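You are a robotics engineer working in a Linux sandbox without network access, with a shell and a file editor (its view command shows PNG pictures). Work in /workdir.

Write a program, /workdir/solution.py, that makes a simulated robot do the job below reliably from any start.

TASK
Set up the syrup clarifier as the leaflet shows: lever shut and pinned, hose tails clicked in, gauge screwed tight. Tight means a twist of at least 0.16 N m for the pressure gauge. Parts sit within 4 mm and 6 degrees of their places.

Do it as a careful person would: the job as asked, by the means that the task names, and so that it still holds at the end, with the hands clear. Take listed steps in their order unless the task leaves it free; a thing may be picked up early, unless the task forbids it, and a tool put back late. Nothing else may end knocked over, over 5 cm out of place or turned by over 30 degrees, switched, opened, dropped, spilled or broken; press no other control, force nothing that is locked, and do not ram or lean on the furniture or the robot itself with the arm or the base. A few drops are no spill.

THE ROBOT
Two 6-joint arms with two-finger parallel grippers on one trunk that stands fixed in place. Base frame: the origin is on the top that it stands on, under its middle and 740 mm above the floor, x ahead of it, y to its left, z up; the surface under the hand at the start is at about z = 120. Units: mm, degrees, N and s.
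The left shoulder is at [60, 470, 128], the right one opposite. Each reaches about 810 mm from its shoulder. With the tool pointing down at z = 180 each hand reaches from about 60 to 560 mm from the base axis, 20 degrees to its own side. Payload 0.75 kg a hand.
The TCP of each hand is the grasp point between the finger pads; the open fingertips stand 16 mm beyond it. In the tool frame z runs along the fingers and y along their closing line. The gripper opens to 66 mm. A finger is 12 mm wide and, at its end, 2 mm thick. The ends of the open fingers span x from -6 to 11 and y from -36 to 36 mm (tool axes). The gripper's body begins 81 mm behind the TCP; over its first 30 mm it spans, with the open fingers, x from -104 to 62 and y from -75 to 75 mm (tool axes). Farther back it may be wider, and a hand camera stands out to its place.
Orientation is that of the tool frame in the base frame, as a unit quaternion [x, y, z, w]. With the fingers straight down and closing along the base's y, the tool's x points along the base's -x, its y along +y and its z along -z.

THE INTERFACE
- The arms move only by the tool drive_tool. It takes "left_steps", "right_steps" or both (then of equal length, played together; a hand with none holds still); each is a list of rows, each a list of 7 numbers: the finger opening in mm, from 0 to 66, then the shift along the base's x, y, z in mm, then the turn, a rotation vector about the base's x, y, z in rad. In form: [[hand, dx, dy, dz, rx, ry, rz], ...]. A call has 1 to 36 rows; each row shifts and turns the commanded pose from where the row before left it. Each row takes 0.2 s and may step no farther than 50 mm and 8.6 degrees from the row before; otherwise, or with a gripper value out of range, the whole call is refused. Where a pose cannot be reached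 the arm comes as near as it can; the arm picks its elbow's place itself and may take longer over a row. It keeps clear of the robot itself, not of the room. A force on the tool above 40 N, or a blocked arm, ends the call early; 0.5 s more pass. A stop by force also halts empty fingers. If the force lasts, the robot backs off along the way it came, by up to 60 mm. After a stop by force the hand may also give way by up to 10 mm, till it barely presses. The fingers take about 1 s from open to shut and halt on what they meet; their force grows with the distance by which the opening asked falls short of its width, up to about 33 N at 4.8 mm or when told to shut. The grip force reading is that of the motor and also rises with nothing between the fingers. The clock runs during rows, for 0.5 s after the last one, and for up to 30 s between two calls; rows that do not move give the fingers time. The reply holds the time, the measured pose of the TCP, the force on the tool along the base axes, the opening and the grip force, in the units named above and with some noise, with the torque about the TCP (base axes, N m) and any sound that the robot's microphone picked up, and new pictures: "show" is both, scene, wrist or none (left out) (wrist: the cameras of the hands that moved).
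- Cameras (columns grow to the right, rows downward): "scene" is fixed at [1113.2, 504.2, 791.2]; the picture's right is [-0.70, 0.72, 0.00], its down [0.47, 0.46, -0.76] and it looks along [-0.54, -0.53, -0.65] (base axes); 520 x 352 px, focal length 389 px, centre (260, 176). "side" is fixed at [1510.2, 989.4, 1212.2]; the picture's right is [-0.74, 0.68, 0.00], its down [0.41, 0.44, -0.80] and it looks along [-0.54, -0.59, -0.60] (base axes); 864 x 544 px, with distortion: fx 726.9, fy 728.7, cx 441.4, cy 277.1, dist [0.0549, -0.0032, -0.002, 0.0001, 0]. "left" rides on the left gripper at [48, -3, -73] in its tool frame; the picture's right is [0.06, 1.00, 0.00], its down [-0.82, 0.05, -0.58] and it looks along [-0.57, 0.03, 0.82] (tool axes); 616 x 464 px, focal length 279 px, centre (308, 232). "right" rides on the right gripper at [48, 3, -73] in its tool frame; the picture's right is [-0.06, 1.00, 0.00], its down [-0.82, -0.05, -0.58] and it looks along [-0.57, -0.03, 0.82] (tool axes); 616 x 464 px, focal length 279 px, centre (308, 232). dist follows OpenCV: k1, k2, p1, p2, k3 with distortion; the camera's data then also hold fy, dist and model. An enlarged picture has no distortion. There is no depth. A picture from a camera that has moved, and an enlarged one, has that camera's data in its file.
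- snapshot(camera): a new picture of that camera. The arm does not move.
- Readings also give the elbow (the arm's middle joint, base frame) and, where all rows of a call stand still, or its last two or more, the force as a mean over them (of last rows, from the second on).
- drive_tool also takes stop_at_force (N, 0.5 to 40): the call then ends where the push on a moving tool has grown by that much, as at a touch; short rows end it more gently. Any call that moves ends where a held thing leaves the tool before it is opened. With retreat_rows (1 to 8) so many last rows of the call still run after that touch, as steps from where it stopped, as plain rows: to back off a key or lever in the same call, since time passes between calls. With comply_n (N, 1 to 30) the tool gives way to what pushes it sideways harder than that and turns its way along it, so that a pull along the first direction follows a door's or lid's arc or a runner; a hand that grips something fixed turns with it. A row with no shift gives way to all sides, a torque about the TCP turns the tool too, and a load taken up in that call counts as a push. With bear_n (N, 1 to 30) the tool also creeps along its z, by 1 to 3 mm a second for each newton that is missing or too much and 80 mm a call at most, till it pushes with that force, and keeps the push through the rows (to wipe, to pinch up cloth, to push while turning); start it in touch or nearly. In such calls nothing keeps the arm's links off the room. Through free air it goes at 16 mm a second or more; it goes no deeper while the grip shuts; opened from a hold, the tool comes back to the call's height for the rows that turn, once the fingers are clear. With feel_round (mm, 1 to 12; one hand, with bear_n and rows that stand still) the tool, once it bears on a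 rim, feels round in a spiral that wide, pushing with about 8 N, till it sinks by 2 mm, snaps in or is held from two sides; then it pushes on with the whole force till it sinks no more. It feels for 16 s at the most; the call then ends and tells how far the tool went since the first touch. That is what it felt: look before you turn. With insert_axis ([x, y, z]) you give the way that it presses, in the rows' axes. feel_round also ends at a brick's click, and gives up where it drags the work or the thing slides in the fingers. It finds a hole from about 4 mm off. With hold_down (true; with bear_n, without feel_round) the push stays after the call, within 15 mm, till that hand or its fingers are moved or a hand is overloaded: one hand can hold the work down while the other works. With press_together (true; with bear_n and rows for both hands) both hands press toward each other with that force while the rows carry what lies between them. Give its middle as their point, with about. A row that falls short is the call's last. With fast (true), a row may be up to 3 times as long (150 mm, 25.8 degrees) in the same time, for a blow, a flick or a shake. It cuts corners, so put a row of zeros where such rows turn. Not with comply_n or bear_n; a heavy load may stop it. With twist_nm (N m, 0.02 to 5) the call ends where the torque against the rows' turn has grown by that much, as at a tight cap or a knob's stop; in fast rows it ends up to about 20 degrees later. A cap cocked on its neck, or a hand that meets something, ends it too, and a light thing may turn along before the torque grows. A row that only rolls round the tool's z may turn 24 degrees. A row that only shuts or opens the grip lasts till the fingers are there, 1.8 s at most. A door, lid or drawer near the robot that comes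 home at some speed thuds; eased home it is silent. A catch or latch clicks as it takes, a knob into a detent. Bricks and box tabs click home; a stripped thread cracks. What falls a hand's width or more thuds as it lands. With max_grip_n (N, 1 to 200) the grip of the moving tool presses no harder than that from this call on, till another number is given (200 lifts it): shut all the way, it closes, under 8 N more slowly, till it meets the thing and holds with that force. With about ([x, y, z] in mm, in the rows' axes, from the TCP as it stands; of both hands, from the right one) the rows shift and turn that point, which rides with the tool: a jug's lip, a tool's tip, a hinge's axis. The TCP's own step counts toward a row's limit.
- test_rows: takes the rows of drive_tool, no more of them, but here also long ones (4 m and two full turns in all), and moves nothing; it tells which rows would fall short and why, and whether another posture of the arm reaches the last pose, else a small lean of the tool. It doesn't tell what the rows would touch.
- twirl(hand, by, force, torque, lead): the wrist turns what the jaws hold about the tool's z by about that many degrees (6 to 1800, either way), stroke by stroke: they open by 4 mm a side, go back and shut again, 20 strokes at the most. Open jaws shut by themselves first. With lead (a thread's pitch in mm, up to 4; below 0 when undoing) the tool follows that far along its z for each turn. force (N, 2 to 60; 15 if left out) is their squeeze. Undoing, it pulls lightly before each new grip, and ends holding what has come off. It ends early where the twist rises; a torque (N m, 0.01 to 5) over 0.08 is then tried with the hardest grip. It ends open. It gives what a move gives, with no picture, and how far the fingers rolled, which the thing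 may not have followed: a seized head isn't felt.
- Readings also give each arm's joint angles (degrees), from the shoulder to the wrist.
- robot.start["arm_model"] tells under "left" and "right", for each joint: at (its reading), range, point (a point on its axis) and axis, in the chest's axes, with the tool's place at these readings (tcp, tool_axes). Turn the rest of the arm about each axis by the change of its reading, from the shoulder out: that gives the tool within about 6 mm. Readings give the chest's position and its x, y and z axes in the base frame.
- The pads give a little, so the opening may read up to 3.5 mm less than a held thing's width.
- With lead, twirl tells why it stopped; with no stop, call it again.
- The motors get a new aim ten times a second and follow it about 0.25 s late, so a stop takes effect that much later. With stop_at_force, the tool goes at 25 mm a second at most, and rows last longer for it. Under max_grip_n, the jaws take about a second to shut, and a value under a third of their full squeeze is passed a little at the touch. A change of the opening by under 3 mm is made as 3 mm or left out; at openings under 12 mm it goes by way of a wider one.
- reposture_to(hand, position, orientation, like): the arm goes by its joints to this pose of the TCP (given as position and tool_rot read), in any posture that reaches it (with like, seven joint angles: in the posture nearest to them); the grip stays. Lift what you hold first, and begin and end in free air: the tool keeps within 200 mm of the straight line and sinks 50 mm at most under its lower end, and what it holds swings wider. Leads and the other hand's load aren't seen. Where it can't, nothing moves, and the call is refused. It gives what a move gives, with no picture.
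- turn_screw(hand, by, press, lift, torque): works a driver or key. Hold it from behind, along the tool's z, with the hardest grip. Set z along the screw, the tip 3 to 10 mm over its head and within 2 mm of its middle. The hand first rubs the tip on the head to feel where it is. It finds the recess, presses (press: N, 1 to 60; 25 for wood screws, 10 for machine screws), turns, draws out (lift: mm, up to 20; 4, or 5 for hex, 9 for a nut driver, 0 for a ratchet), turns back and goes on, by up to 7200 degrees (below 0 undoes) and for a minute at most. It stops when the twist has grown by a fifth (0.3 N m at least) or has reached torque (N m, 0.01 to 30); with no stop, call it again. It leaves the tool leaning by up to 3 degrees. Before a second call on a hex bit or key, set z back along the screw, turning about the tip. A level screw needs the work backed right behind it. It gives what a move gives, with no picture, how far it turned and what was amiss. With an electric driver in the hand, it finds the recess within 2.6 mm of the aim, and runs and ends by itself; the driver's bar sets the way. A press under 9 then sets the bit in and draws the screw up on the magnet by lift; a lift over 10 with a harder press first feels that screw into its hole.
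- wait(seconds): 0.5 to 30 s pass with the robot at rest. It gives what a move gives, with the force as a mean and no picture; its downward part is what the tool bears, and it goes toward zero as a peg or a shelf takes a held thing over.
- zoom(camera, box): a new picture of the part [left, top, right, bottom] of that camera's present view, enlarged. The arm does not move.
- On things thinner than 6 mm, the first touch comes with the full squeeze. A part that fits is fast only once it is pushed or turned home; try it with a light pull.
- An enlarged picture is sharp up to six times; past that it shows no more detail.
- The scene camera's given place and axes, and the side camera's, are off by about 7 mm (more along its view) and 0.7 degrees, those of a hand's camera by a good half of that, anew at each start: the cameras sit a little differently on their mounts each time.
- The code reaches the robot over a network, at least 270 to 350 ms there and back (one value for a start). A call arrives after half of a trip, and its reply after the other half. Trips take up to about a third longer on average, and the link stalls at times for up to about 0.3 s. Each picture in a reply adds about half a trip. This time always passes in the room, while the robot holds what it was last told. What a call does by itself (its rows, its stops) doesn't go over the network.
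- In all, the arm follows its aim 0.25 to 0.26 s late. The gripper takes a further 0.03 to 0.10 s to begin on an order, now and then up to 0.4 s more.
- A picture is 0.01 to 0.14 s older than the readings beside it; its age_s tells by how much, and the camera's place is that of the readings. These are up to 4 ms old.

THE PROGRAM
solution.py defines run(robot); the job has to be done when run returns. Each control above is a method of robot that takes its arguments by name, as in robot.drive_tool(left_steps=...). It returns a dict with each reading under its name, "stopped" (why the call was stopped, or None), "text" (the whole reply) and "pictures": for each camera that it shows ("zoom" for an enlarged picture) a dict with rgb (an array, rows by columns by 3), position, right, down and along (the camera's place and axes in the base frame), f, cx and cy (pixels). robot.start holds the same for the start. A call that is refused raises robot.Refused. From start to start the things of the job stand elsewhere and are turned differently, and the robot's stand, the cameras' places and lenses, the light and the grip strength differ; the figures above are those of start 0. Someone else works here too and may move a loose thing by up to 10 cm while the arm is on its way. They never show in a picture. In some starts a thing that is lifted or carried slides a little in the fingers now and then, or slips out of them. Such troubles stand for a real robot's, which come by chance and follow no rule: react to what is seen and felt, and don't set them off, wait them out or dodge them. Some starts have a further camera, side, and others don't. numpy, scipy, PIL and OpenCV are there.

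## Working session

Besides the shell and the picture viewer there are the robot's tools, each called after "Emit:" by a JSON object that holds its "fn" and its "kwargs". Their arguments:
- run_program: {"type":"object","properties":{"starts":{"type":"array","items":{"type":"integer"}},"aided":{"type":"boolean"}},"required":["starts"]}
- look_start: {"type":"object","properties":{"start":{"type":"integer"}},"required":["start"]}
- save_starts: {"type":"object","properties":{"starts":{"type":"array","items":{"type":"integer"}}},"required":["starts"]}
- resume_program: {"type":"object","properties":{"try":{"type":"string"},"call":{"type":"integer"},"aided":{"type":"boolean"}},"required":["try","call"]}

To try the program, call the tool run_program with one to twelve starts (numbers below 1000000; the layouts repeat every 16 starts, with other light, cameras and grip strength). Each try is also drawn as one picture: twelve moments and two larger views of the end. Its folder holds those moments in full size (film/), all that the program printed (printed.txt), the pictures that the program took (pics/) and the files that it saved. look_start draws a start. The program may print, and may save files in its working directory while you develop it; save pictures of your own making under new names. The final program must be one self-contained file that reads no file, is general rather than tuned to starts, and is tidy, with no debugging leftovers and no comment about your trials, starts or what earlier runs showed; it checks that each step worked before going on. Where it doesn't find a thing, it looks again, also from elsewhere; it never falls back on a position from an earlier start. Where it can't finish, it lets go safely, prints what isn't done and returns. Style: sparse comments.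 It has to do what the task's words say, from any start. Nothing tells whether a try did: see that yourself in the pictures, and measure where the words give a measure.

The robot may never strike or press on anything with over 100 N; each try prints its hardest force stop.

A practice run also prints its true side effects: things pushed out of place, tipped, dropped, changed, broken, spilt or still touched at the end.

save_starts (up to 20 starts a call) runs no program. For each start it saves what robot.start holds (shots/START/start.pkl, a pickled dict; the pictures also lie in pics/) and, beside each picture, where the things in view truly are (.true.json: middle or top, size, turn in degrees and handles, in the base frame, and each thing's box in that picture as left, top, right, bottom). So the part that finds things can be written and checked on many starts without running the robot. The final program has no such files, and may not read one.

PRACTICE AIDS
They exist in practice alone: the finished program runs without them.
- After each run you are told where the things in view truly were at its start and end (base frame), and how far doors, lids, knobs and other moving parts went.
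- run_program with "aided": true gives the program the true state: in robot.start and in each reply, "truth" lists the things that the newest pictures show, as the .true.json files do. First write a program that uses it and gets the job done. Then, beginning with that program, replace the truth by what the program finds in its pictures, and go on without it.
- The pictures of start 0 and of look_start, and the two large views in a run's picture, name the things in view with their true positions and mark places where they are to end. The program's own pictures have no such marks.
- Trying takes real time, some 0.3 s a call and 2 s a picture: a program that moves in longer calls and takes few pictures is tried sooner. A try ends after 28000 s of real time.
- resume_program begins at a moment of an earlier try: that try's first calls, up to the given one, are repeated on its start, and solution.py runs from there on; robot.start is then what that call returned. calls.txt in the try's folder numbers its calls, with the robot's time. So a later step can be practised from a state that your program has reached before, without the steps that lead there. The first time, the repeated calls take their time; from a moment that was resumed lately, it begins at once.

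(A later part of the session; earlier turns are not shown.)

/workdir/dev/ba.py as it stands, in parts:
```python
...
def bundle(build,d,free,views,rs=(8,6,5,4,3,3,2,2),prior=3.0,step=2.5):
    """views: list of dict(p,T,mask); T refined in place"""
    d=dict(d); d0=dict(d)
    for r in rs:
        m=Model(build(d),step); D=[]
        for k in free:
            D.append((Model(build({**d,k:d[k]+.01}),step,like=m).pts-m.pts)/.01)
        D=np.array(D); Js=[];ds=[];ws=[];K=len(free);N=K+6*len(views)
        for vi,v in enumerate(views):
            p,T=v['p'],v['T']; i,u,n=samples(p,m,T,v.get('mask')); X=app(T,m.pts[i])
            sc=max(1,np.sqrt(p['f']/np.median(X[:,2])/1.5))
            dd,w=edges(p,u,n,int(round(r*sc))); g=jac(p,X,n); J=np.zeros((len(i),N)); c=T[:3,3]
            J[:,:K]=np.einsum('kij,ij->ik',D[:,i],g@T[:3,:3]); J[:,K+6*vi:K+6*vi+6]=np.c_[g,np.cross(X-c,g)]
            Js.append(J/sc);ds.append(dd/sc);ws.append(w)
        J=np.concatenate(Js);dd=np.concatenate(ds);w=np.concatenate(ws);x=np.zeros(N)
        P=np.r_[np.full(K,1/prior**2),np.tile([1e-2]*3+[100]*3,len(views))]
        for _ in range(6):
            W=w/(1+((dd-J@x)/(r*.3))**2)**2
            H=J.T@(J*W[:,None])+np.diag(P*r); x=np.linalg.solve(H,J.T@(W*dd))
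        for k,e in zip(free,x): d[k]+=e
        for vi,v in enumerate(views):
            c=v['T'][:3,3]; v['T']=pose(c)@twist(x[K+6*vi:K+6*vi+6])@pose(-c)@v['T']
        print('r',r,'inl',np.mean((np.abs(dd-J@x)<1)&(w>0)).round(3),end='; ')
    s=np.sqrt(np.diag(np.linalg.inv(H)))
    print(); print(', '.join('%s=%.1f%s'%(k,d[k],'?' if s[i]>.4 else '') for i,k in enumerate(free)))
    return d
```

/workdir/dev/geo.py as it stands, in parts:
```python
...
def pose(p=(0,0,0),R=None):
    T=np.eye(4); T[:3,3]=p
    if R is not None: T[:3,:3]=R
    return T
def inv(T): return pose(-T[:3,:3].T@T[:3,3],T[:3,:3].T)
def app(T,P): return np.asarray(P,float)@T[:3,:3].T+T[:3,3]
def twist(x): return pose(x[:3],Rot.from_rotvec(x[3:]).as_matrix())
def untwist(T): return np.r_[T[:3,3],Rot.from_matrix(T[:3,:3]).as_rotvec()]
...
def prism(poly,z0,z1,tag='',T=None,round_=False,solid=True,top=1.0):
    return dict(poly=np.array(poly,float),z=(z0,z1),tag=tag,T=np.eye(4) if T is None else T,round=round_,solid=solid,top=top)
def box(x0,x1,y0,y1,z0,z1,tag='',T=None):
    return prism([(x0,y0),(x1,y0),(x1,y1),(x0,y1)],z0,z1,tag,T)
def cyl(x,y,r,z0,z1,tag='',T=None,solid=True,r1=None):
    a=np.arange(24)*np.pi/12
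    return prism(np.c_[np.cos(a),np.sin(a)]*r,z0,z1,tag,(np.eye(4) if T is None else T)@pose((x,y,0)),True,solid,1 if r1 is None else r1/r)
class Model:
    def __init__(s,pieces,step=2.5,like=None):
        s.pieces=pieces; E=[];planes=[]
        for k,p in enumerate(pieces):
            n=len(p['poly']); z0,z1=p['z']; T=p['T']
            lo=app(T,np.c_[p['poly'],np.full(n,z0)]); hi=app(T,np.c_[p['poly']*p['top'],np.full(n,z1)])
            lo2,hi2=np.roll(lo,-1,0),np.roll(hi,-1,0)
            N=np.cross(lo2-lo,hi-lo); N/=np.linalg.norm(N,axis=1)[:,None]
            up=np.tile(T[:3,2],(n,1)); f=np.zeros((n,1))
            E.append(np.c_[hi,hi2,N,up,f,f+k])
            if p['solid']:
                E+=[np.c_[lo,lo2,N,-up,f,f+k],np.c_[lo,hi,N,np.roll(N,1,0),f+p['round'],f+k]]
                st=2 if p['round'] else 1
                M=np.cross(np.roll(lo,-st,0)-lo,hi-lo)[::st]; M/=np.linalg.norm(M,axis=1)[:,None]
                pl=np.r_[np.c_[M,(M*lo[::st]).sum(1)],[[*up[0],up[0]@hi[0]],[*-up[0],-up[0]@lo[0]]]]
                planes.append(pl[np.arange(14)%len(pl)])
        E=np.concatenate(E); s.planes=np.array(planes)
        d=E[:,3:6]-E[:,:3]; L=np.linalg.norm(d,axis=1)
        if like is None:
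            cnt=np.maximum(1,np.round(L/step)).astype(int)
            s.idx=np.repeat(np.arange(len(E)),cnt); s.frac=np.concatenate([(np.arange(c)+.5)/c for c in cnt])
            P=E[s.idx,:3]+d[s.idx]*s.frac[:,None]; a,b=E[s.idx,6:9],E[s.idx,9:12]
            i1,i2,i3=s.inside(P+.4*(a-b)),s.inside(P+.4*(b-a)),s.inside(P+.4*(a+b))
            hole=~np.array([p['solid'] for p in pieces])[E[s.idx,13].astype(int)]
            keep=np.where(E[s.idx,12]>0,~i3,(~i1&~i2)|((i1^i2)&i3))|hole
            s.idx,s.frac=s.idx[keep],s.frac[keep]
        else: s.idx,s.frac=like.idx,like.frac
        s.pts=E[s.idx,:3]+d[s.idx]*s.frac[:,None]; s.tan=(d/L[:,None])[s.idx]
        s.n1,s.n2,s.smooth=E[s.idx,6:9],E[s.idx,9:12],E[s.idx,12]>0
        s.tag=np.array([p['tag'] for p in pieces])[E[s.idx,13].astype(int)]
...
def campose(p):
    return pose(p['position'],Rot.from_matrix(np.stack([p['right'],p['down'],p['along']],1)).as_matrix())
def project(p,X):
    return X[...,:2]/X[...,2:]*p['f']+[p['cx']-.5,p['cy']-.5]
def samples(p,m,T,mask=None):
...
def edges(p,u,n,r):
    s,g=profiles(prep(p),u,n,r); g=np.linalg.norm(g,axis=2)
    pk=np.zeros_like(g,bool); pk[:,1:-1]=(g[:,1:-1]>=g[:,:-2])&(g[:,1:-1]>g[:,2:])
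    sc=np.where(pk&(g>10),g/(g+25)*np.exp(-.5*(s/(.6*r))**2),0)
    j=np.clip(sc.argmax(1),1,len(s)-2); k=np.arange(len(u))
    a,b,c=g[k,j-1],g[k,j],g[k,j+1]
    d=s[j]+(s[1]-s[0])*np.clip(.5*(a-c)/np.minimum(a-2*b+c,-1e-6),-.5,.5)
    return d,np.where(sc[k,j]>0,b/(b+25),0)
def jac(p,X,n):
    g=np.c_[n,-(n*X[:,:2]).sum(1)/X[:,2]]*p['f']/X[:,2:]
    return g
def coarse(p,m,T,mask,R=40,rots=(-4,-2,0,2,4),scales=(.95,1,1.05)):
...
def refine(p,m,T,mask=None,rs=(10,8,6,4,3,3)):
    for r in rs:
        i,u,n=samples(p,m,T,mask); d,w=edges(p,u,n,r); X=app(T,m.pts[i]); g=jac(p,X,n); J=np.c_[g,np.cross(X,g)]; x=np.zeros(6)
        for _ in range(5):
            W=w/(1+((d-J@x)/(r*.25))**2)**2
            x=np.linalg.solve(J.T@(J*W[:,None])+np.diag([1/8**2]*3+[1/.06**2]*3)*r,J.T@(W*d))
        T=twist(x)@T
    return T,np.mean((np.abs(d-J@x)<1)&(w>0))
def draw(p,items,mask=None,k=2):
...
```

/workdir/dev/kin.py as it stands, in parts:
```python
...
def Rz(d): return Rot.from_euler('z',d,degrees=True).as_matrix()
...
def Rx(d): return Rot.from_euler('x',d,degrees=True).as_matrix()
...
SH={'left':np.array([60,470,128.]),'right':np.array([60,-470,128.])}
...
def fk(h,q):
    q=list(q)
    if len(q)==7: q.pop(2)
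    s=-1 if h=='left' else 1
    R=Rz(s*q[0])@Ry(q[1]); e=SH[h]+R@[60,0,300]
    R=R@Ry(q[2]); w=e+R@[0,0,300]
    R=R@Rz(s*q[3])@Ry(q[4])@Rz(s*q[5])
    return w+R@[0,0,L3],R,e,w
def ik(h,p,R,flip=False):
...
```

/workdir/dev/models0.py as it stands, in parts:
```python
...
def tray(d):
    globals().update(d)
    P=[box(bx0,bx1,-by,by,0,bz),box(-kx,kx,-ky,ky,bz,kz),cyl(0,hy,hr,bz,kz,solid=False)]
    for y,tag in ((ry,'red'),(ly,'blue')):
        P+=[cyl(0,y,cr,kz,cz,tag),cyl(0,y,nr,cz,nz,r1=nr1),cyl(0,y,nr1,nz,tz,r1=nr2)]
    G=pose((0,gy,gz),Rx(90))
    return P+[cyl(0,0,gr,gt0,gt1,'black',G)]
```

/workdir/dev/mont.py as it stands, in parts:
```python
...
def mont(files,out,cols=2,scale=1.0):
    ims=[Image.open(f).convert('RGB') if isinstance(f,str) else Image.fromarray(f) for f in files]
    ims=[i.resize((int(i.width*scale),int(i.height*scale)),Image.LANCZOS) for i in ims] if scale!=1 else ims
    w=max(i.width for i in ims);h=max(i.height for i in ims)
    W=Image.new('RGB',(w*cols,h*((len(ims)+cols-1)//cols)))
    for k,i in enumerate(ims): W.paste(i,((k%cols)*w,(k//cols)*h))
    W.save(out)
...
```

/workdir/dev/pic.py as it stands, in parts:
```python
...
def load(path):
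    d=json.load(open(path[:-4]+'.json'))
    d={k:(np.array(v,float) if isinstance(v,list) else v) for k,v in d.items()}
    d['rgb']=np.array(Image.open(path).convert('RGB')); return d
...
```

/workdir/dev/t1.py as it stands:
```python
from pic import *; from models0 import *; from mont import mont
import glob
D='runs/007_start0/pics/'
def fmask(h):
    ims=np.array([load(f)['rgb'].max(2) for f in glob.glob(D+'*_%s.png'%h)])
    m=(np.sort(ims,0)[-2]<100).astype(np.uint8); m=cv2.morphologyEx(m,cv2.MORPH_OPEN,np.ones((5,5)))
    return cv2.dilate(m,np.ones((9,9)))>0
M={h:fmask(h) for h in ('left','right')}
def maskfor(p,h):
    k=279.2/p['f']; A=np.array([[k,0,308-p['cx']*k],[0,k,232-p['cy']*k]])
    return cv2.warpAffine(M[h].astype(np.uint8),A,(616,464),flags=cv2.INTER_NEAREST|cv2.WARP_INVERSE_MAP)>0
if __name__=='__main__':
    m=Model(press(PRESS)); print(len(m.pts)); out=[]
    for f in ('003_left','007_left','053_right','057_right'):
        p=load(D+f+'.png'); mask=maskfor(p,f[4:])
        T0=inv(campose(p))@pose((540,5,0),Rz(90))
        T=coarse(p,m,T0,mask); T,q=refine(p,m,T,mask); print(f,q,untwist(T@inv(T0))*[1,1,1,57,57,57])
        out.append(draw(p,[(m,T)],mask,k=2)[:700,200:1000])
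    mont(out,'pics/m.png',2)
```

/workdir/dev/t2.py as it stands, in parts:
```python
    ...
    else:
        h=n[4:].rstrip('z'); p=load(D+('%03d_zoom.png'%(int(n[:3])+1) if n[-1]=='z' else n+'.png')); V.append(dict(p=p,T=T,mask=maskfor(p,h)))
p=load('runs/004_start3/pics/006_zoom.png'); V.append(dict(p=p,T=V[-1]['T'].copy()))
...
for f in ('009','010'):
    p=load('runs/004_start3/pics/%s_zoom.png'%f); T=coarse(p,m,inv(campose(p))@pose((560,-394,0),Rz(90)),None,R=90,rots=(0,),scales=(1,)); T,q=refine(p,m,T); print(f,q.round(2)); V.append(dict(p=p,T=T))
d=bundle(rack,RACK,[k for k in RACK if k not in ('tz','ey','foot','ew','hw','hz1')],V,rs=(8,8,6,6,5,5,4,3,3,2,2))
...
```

```bash
cd /workdir; cat > dev/t4.py <<'EOF'
from geo import *; from kin import *
import pickle
from scipy.optimize import least_squares
np.set_printoptions(suppress=True,linewidth=200,precision=2)
out=pickle.load(open('dev/cal.pkl','rb'))
def F(h,q): return pose(*fk(h,q)[:2])
def grav(h,q):
    p,R,e,w=fk(h,q); m=p-R[:,2]*110; s=SH[h]; a=np.radians(q[0]*(-1 if h=='left' else 1)); rad=np.array([np.cos(a),np.sin(a),0])
    ax=lambda i:Rot.from_matrix(fk(h,q+np.eye(6)[i]*.01)[1]@R.T).as_rotvec()/np.radians(.01)
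    g=np.array([0,0,-1.])
    t=lambda i,o,L:sum(ax(i)@np.cross(x-o,g)*k for x,k in L)/300
    return np.array([0,t(1,s,[((s+e)/2,.8),((e+w)/2,.9),(m,1)]),t(2,e,[((e+w)/2,.9),(m,1)]),t(3,w,[(m,3)]),t(4,w,[(m,3)]),0])
for h in SH:
    D=[o for o in out if o[0]==h]
    for useg in (0,1):
        def res(x,pri=True):
            r=[]
            for _,_,q,Tr,C,mount in D:
                q=ik(h,Tr[:3,3],Tr[:3,:3])[0]
                T=F(h,q+x[:6]+useg*grav(h,q)*x[15:21]); W=pose([540+x[12],x[13],0],Rz(x[14]))@pose([-540,0,0])
                r.append(untwist(inv(T)@W@C@inv(mount@twist(x[6:12]/[1,1,1,57.3,57.3,57.3])))*[1,1,1,57.3,57.3,57.3])
            r=np.array(r)
            return np.r_[(r*[1,1,1,4,4,4]).ravel(),x/np.r_[[3]*6,[4]*3,[.4]*3,[1,1,.3],[2]*6]*.4] if pri else r
        s=least_squares(res,np.zeros(21)); r=res(s.x,False)
        print(h,'dq',s.x[:6],'mount',s.x[6:12],'obj',s.x[12:15],'g',s.x[15:]); print('  rms',r.std(0),'max',np.abs(r).max(0))
    print(D[0][5].round(3)); print(D[5][5].round(3))
EOF
python3 dev/t4.py
```

```text
left dq [-0.32  0.15 -0.4   1.6  -0.73 -2.18] mount [-0.55  5.14  7.28 -0.53 -0.21 -0.07] obj [ 3.2  -2.92 -0.17] g [0. 0. 0. 0. 0. 0.]
  rms [0.22 0.27 0.18 0.06 0.1  0.05] max [0.82 0.61 0.4  0.1  0.43 0.13]
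left dq [-0.31 -0.03  0.14  1.59 -0.69 -2.17] mount [-0.55  5.09  7.39 -0.51 -0.2  -0.06] obj [ 3.04 -2.76 -0.16] g [ 0.    0.04 -0.28  0.08 -0.11  0.  ]
  rms [0.21 0.26 0.18 0.06 0.1  0.05] max [0.78 0.59 0.36 0.11 0.44 0.12]
[[  0.06  -0.82  -0.57  46.97]
 [  1.     0.05   0.03  -3.29]
 [ -0.    -0.57   0.82 -72.82]
 [  0.     0.     0.     1.  ]]
[[  0.06  -0.82  -0.57  47.29]
 [  1.     0.05   0.04  -3.65]
 [ -0.    -0.57   0.82 -73.01]
 [  0.     0.     0.     1.  ]]
right dq [ 0.47  0.09 -0.18 -1.87  1.14  2.55] mount [-1.44 -1.31  2.31 -0.23  0.06  0.13] obj [-1.99 -1.94 -0.01] g [0. 0. 0. 0. 0. 0.]
  rms [0.22 0.38 0.26 0.18 0.07 0.06] max [0.5  1.41 0.73 0.62 0.17 0.16]
right dq [ 0.48  0.21 -1.01 -1.87  1.19  2.56] mount [-1.45 -1.3   2.27 -0.23  0.06  0.13] obj [-1.75 -1.71 -0.  ] g [ 0.   -0.02  0.48 -0.04 -0.11  0.  ]
  rms [0.23 0.38 0.24 0.17 0.07 0.06] max [0.53 1.4  0.57 0.61 0.18 0.16]
[[ -0.06  -0.82  -0.57  47.69]
 [  1.    -0.05  -0.03   2.36]
 [ -0.    -0.57   0.82 -72.11]
 [  0.     0.     0.     1.  ]]
[[ -0.06  -0.82  -0.57  47.64]
 [  1.    -0.05  -0.03   2.15]
 [ -0.    -0.57   0.82 -72.56]
 [  0.     0.     0.     1.  ]]
```

View /workdir/pics/m.png

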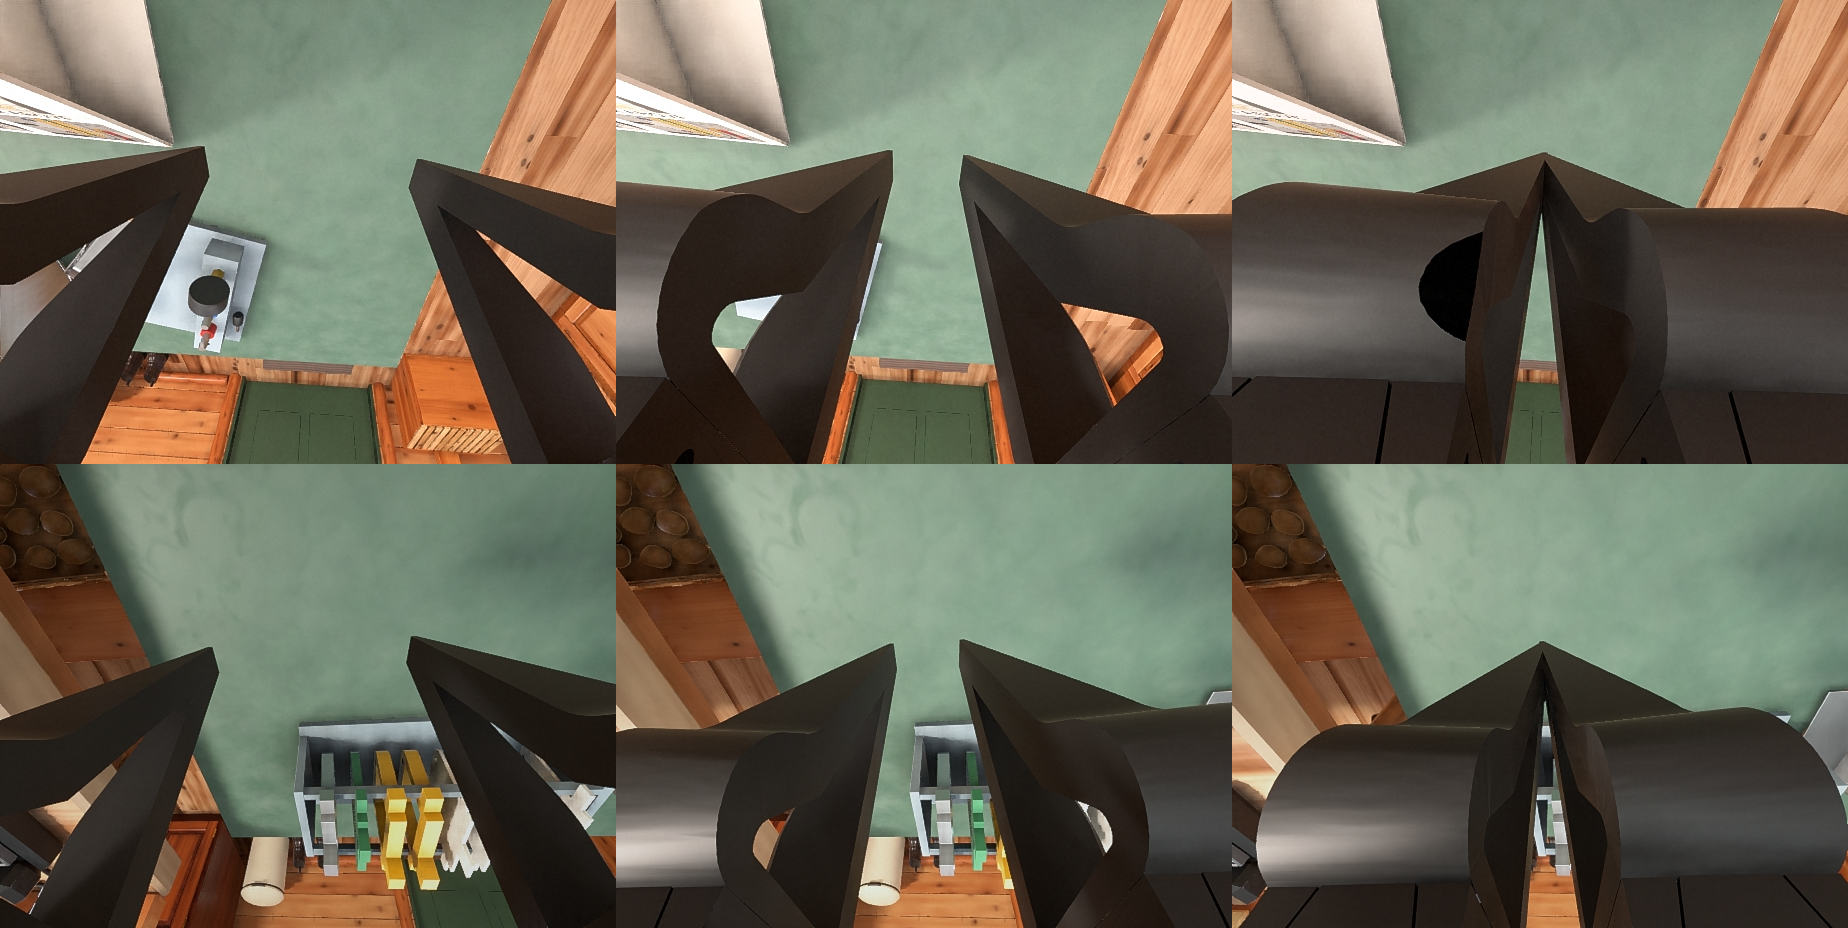

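```bash
cd /workdir
cat > dev/t5.py <<'EOF'
from geo import *; from pic import *; from mont import mont
import pickle
from scipy.optimize import least_squares
np.set_printoptions(suppress=True,linewidth=200,precision=2)
log=[e for e in pickle.load(open('runs/008_start0/log.pkl','rb')) if e['tag']=='finger']
out=pickle.load(open('dev/cal.pkl','rb'))
X={'left':[-0.55,5.14,7.28,-0.53,-0.21,-0.07],'right':[-1.44,-1.31,2.31,-0.23,0.06,0.13]}
MT={}
for h in X:
    Ms=np.array([o[5] for o in out if o[0]==h]).mean(0); Ms[:3,:3]=Rot.from_matrix(Ms[:3,:3]).as_matrix(); print(h,Ms.round(4),untwist(Ms))
    MT[h]=Ms@twist(np.array(X[h])/[1,1,1,57.3,57.3,57.3])
# corner pixels (left finger a,b ; right finger a,b) at openings 66 and 22
obs={'left':{66:[(204.5,147),(209,175),(417,159.5),(409,187)],22:[(891.5-616,151),(892.5-616,179),(964-616,155),(960-616,183)]},
 'right':{66:[(213,647.5-464),(218.5,672-464),(411.5,636-464),(407,662-464)],22:[(893.5-616,643.5-464),(896.5-616,669-464),(960.5-616,639.5-464),(959.5-616,665-464)]}}
for h in X:
    for k in range(4):
        s=-1 if k<2 else 1
        def res(x):
            return np.concatenate([project(log[0]['pic'],app(inv(MT[h]),x+[0,s*w/2,0]))+.5-obs[h][w][k] for w in (66,22)])
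        r=least_squares(res,np.array([0,0,16.])); print(h,k,r.x,r.fun)
print([e['r'][e['h']+'_width'] for e in log])
mont([cv2.resize((255*(log[i]['pic']['rgb'][120:330,130:490]/255.)**.5).astype(np.uint8),None,fx=2.2,fy=2.2) for i in (0,1,5,6)],'pics/m.png',2)
EOF
python3 dev/t5.py
```

```text
left [[  0.06  -0.82  -0.57  47.25]
 [  1.     0.05   0.03  -3.26]
 [ -0.    -0.57   0.82 -72.88]
 [  0.     0.     0.     1.  ]] [ 47.25  -3.26 -72.88  -0.49  -0.46   1.46]
right [[ -0.06  -0.82  -0.57  47.79]
 [  1.    -0.05  -0.03   2.96]
 [ -0.    -0.57   0.82 -72.31]
 [  0.     0.     0.     1.  ]] [ 47.79   2.96 -72.31  -0.47  -0.5    1.58]
left 0 [ 8.04 -1.01 15.88] [ 0.   -0.03 -0.    0.03]
left 1 [-0.93 -0.68 14.93] [-0.01  0.17  0.01 -0.17]
left 2 [ 8.12 -0.24 15.57] [ 0.02 -0.28 -0.02  0.28]
left 3 [-1.46 -0.24 15.47] [ 0.01 -0.24 -0.01  0.24]
right 0 [ 8.4  -0.01 17.18] [-0.01 -0.11  0.01  0.11]
right 1 [-0.49  0.05 15.7 ] [ 0.01  0.22 -0.01 -0.22]
right 2 [ 8.59  0.42 16.74] [-0.01 -0.21  0.01  0.21]
right 3 [-0.81  0.15 16.29] [-0.01 -0.26  0.01  0.26]
[66.1, 44.1, 22.0, 9.9, 0.0, 66.1, 44.1, 22.0, 9.9, 0.0]
```

View /workdir/pics/m.png

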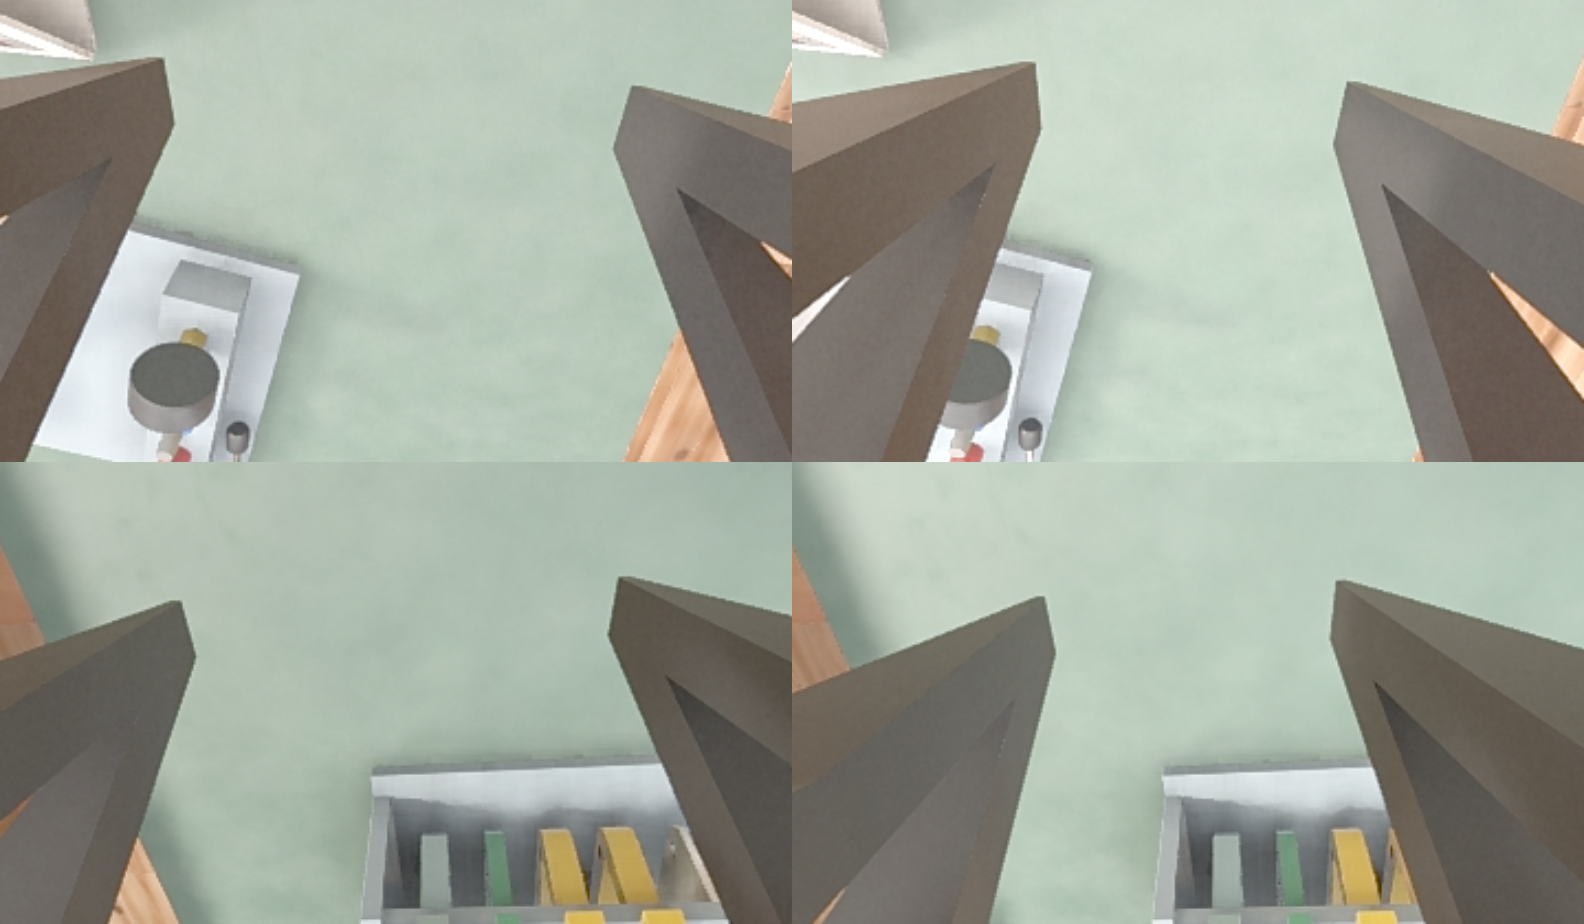

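```bash
cd /workdir; python3 - <<'EOF'
s=open('dev/geo.py').read()
s=s.replace("np.c_[p['poly']*p['top'],np.full(n,z1)]","np.c_[p['poly']*p['top'] if np.isscalar(p['top']) else p['top'],np.full(n,z1)]")
open('dev/geo.py','w').write(s)
EOF
cat > dev/t6.py <<'EOF'
exec(open('dev/t5.py').read().split('# corner')[0].replace('print(h,Ms.round(4),untwist(Ms))',''))
def rect(x0,x1,y0,y1): return np.array([(x0,y0),(x1,y0),(x1,y1),(x0,y1)],float)
def fing(d,w):
    P=[]
    for s in (1,-1):
        a=rect(d['bx0'],d['bx1'],*sorted([s*(w/2+d['by0']),s*(w/2+d['by1'])])); b=rect(d['ax0'],d['ax1'],*sorted([s*(w/2+d['ay0']),s*(w/2+d['ay1'])]))
        P.append(prism(a,-25,16,top=b))
    return P
d=dict(ax0=-.9,ax1=8.3,ay0=0,ay1=1.5,bx0=-9,bx1=17,by0=3,by1=15); K=list(d); MT0=dict(MT)
for r in (30,20,15,10,6,4,3,2,2):
    Js=[];ds=[];ws=[]
    for e in log:
        w=e['r'][e['h']+'_width']; p=e['pic']; T=inv(MT[e['h']])
        if w<20: continue
        m=Model(fing(d,w),1); D=np.array([(Model(fing({**d,k:d[k]+.01},w),1,like=m).pts-m.pts)/.01 for k in K])
        i,u,n=samples(p,m,T); ok=(m.pts[i,2]>-24.5)&((np.abs(m.n1[i,1])>.5)&(m.n1[i,1]*m.pts[i,1]>0)|(np.abs(m.n2[i,1])>.5)&(m.n2[i,1]*m.pts[i,1]>0)|(m.pts[i,0]<4)|(m.pts[i,2]>15.9)); i,u,n=i[ok],u[ok],n[ok]
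        dd,ww=edges(p,u,n,r); X_=app(T,m.pts[i]); g=jac(p,X_,n); J=np.zeros((len(i),14)); J[:,:8]=np.einsum('kij,ij->ik',D[:,i],g@T[:3,:3]); o=8+3*(e['h']=='right'); J[:,o:o+3]=g
        Js.append(J);ds.append(dd);ws.append(ww)
    J=np.concatenate(Js);dd=np.concatenate(ds);w=np.concatenate(ws);x=np.zeros(14)
    for _ in range(6):
        W=w/(1+((dd-J@x)/(r*.4))**2)**2; x=np.linalg.solve(J.T@(J*W[:,None])+np.diag([.1]*8+[3000 if r>5 else 30]*6),J.T@(W*dd))
    for k,v in zip(K,x): d[k]+=v
    MT['left']=MT['left']@pose(-x[8:11]); MT['right']=MT['right']@pose(-x[11:])
print({k:round(v,2) for k,v in d.items()},np.mean(np.abs(dd-J@x)<.7),[MT[h][:3,3]-MT0[h][:3,3] for h in MT])
o=[draw(log[i]['pic'],[(Model(fing(d,log[i]['r'][log[i]['h']+'_width']),1),inv(MT[log[i]['h']]))],k=1.2) for i in (0,7)]
from t3 import *; from ba import bundle
m=Model(tray(TRAY)); V=[]
W=pose((569.5,340.7,0),Rz(75)); 
def tray2(d):
    globals().update(d)
    P=[box(bx0,bx1,-by,by,0,bz),box(-kx,kx,-ky,ky,bz,kz),cyl(0,hy,hr,bz,kz,solid=False)]
    for y,tag in ((ry,'red'),(ly,'blue')):
        P+=[cyl(0,y,cr,kz,cz,tag),cyl(0,y,nr,cz,nz,r1=nr1),cyl(0,y,nr1,nz,tz,r1=nr2)]
    G=pose((0,gy,gz),Rx(90))
    return P+[cyl(0,0,gr,gt0,gt1,'black',G)]
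d=dict(TRAY); m=Model(tray2(d))
for f,zs in (('023_left',(25,26)),('030_left',(32,33,34))):
    p=load(D+f+'.png'); mask=maskfor(p,'left')
    T=coarse(p,m,inv(campose(p))@W,mask); T,q=refine(p,m,T,mask); print(f,q.round(2)); V.append(dict(p=p,T=T,mask=mask))
    for g in zs: p=load(D+'%03d_zoom.png'%g); V.append(dict(p=p,T=T.copy(),mask=maskfor(p,'left')))
for f in ('007','008'):
    p=load('runs/004_start3/pics/%s_zoom.png'%f)
    if f=='007': T=coarse(p,m,inv(campose(p))@pose((547,251.3,0),Rz(85)),None,R=90,rots=(0,),scales=(1,)); T,q=refine(p,m,T); print(f,q.round(2))
    V.append(dict(p=p,T=T.copy()))
d=bundle(tray2,d,[k for k in d if k not in('bz','sr','ly')],V,rs=(12,10,8,8,6,6,5,5,4,3,3,2,2),step=1.5)
m=Model(tray2(d),1.5); o+=[draw(V[i]['p'],[(m,V[i]['T'])],V[i].get('mask'),k=k) for i,k in ((3,1.2),(7,1))]
mont(o,'pics/m.png',2)
EOF
python3 dev/t6.py
```

```text
{'ax0': np.float64(-1.49), 'ax1': np.float64(8.55), 'ay0': np.float64(0.01), 'ay1': np.float64(1.75), 'bx0': np.float64(-16.11), 'bx1': np.float64(16.52), 'by0': np.float64(4.04), 'by1': np.float64(20.24)} 0.945 [array([0.13, 0.54, 0.9 ]), array([-0.13,  0.11, -0.47])]
023_left 0.61
030_left 0.65
007 0.57
r 12 inl 0.701; r 10 inl 0.74; r 8 inl 0.76; r 8 inl 0.768; r 6 inl 0.78; r 6 inl 0.782; r 5 inl 0.789; r 5 inl 0.789; r 4 inl 0.795; r 3 inl 0.796; r 3 inl 0.798; r 2 inl 0.803; r 2 inl 0.804; 
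bx0=-146.2, bx1=38.6, by=110.8, kx=20.1, ky=100.9, kz=41.3, hy=-82.8, hr=3.3, ry=-35.4, gy=75.5?, cr=9.6, cz=55.7, nr=5.6, nr1=5.5, nz=70.2?, nr2=4.4, tz=77.1, gr=18.8, gz=76.0, gt0=-10.8?, gt1=10.3?
```

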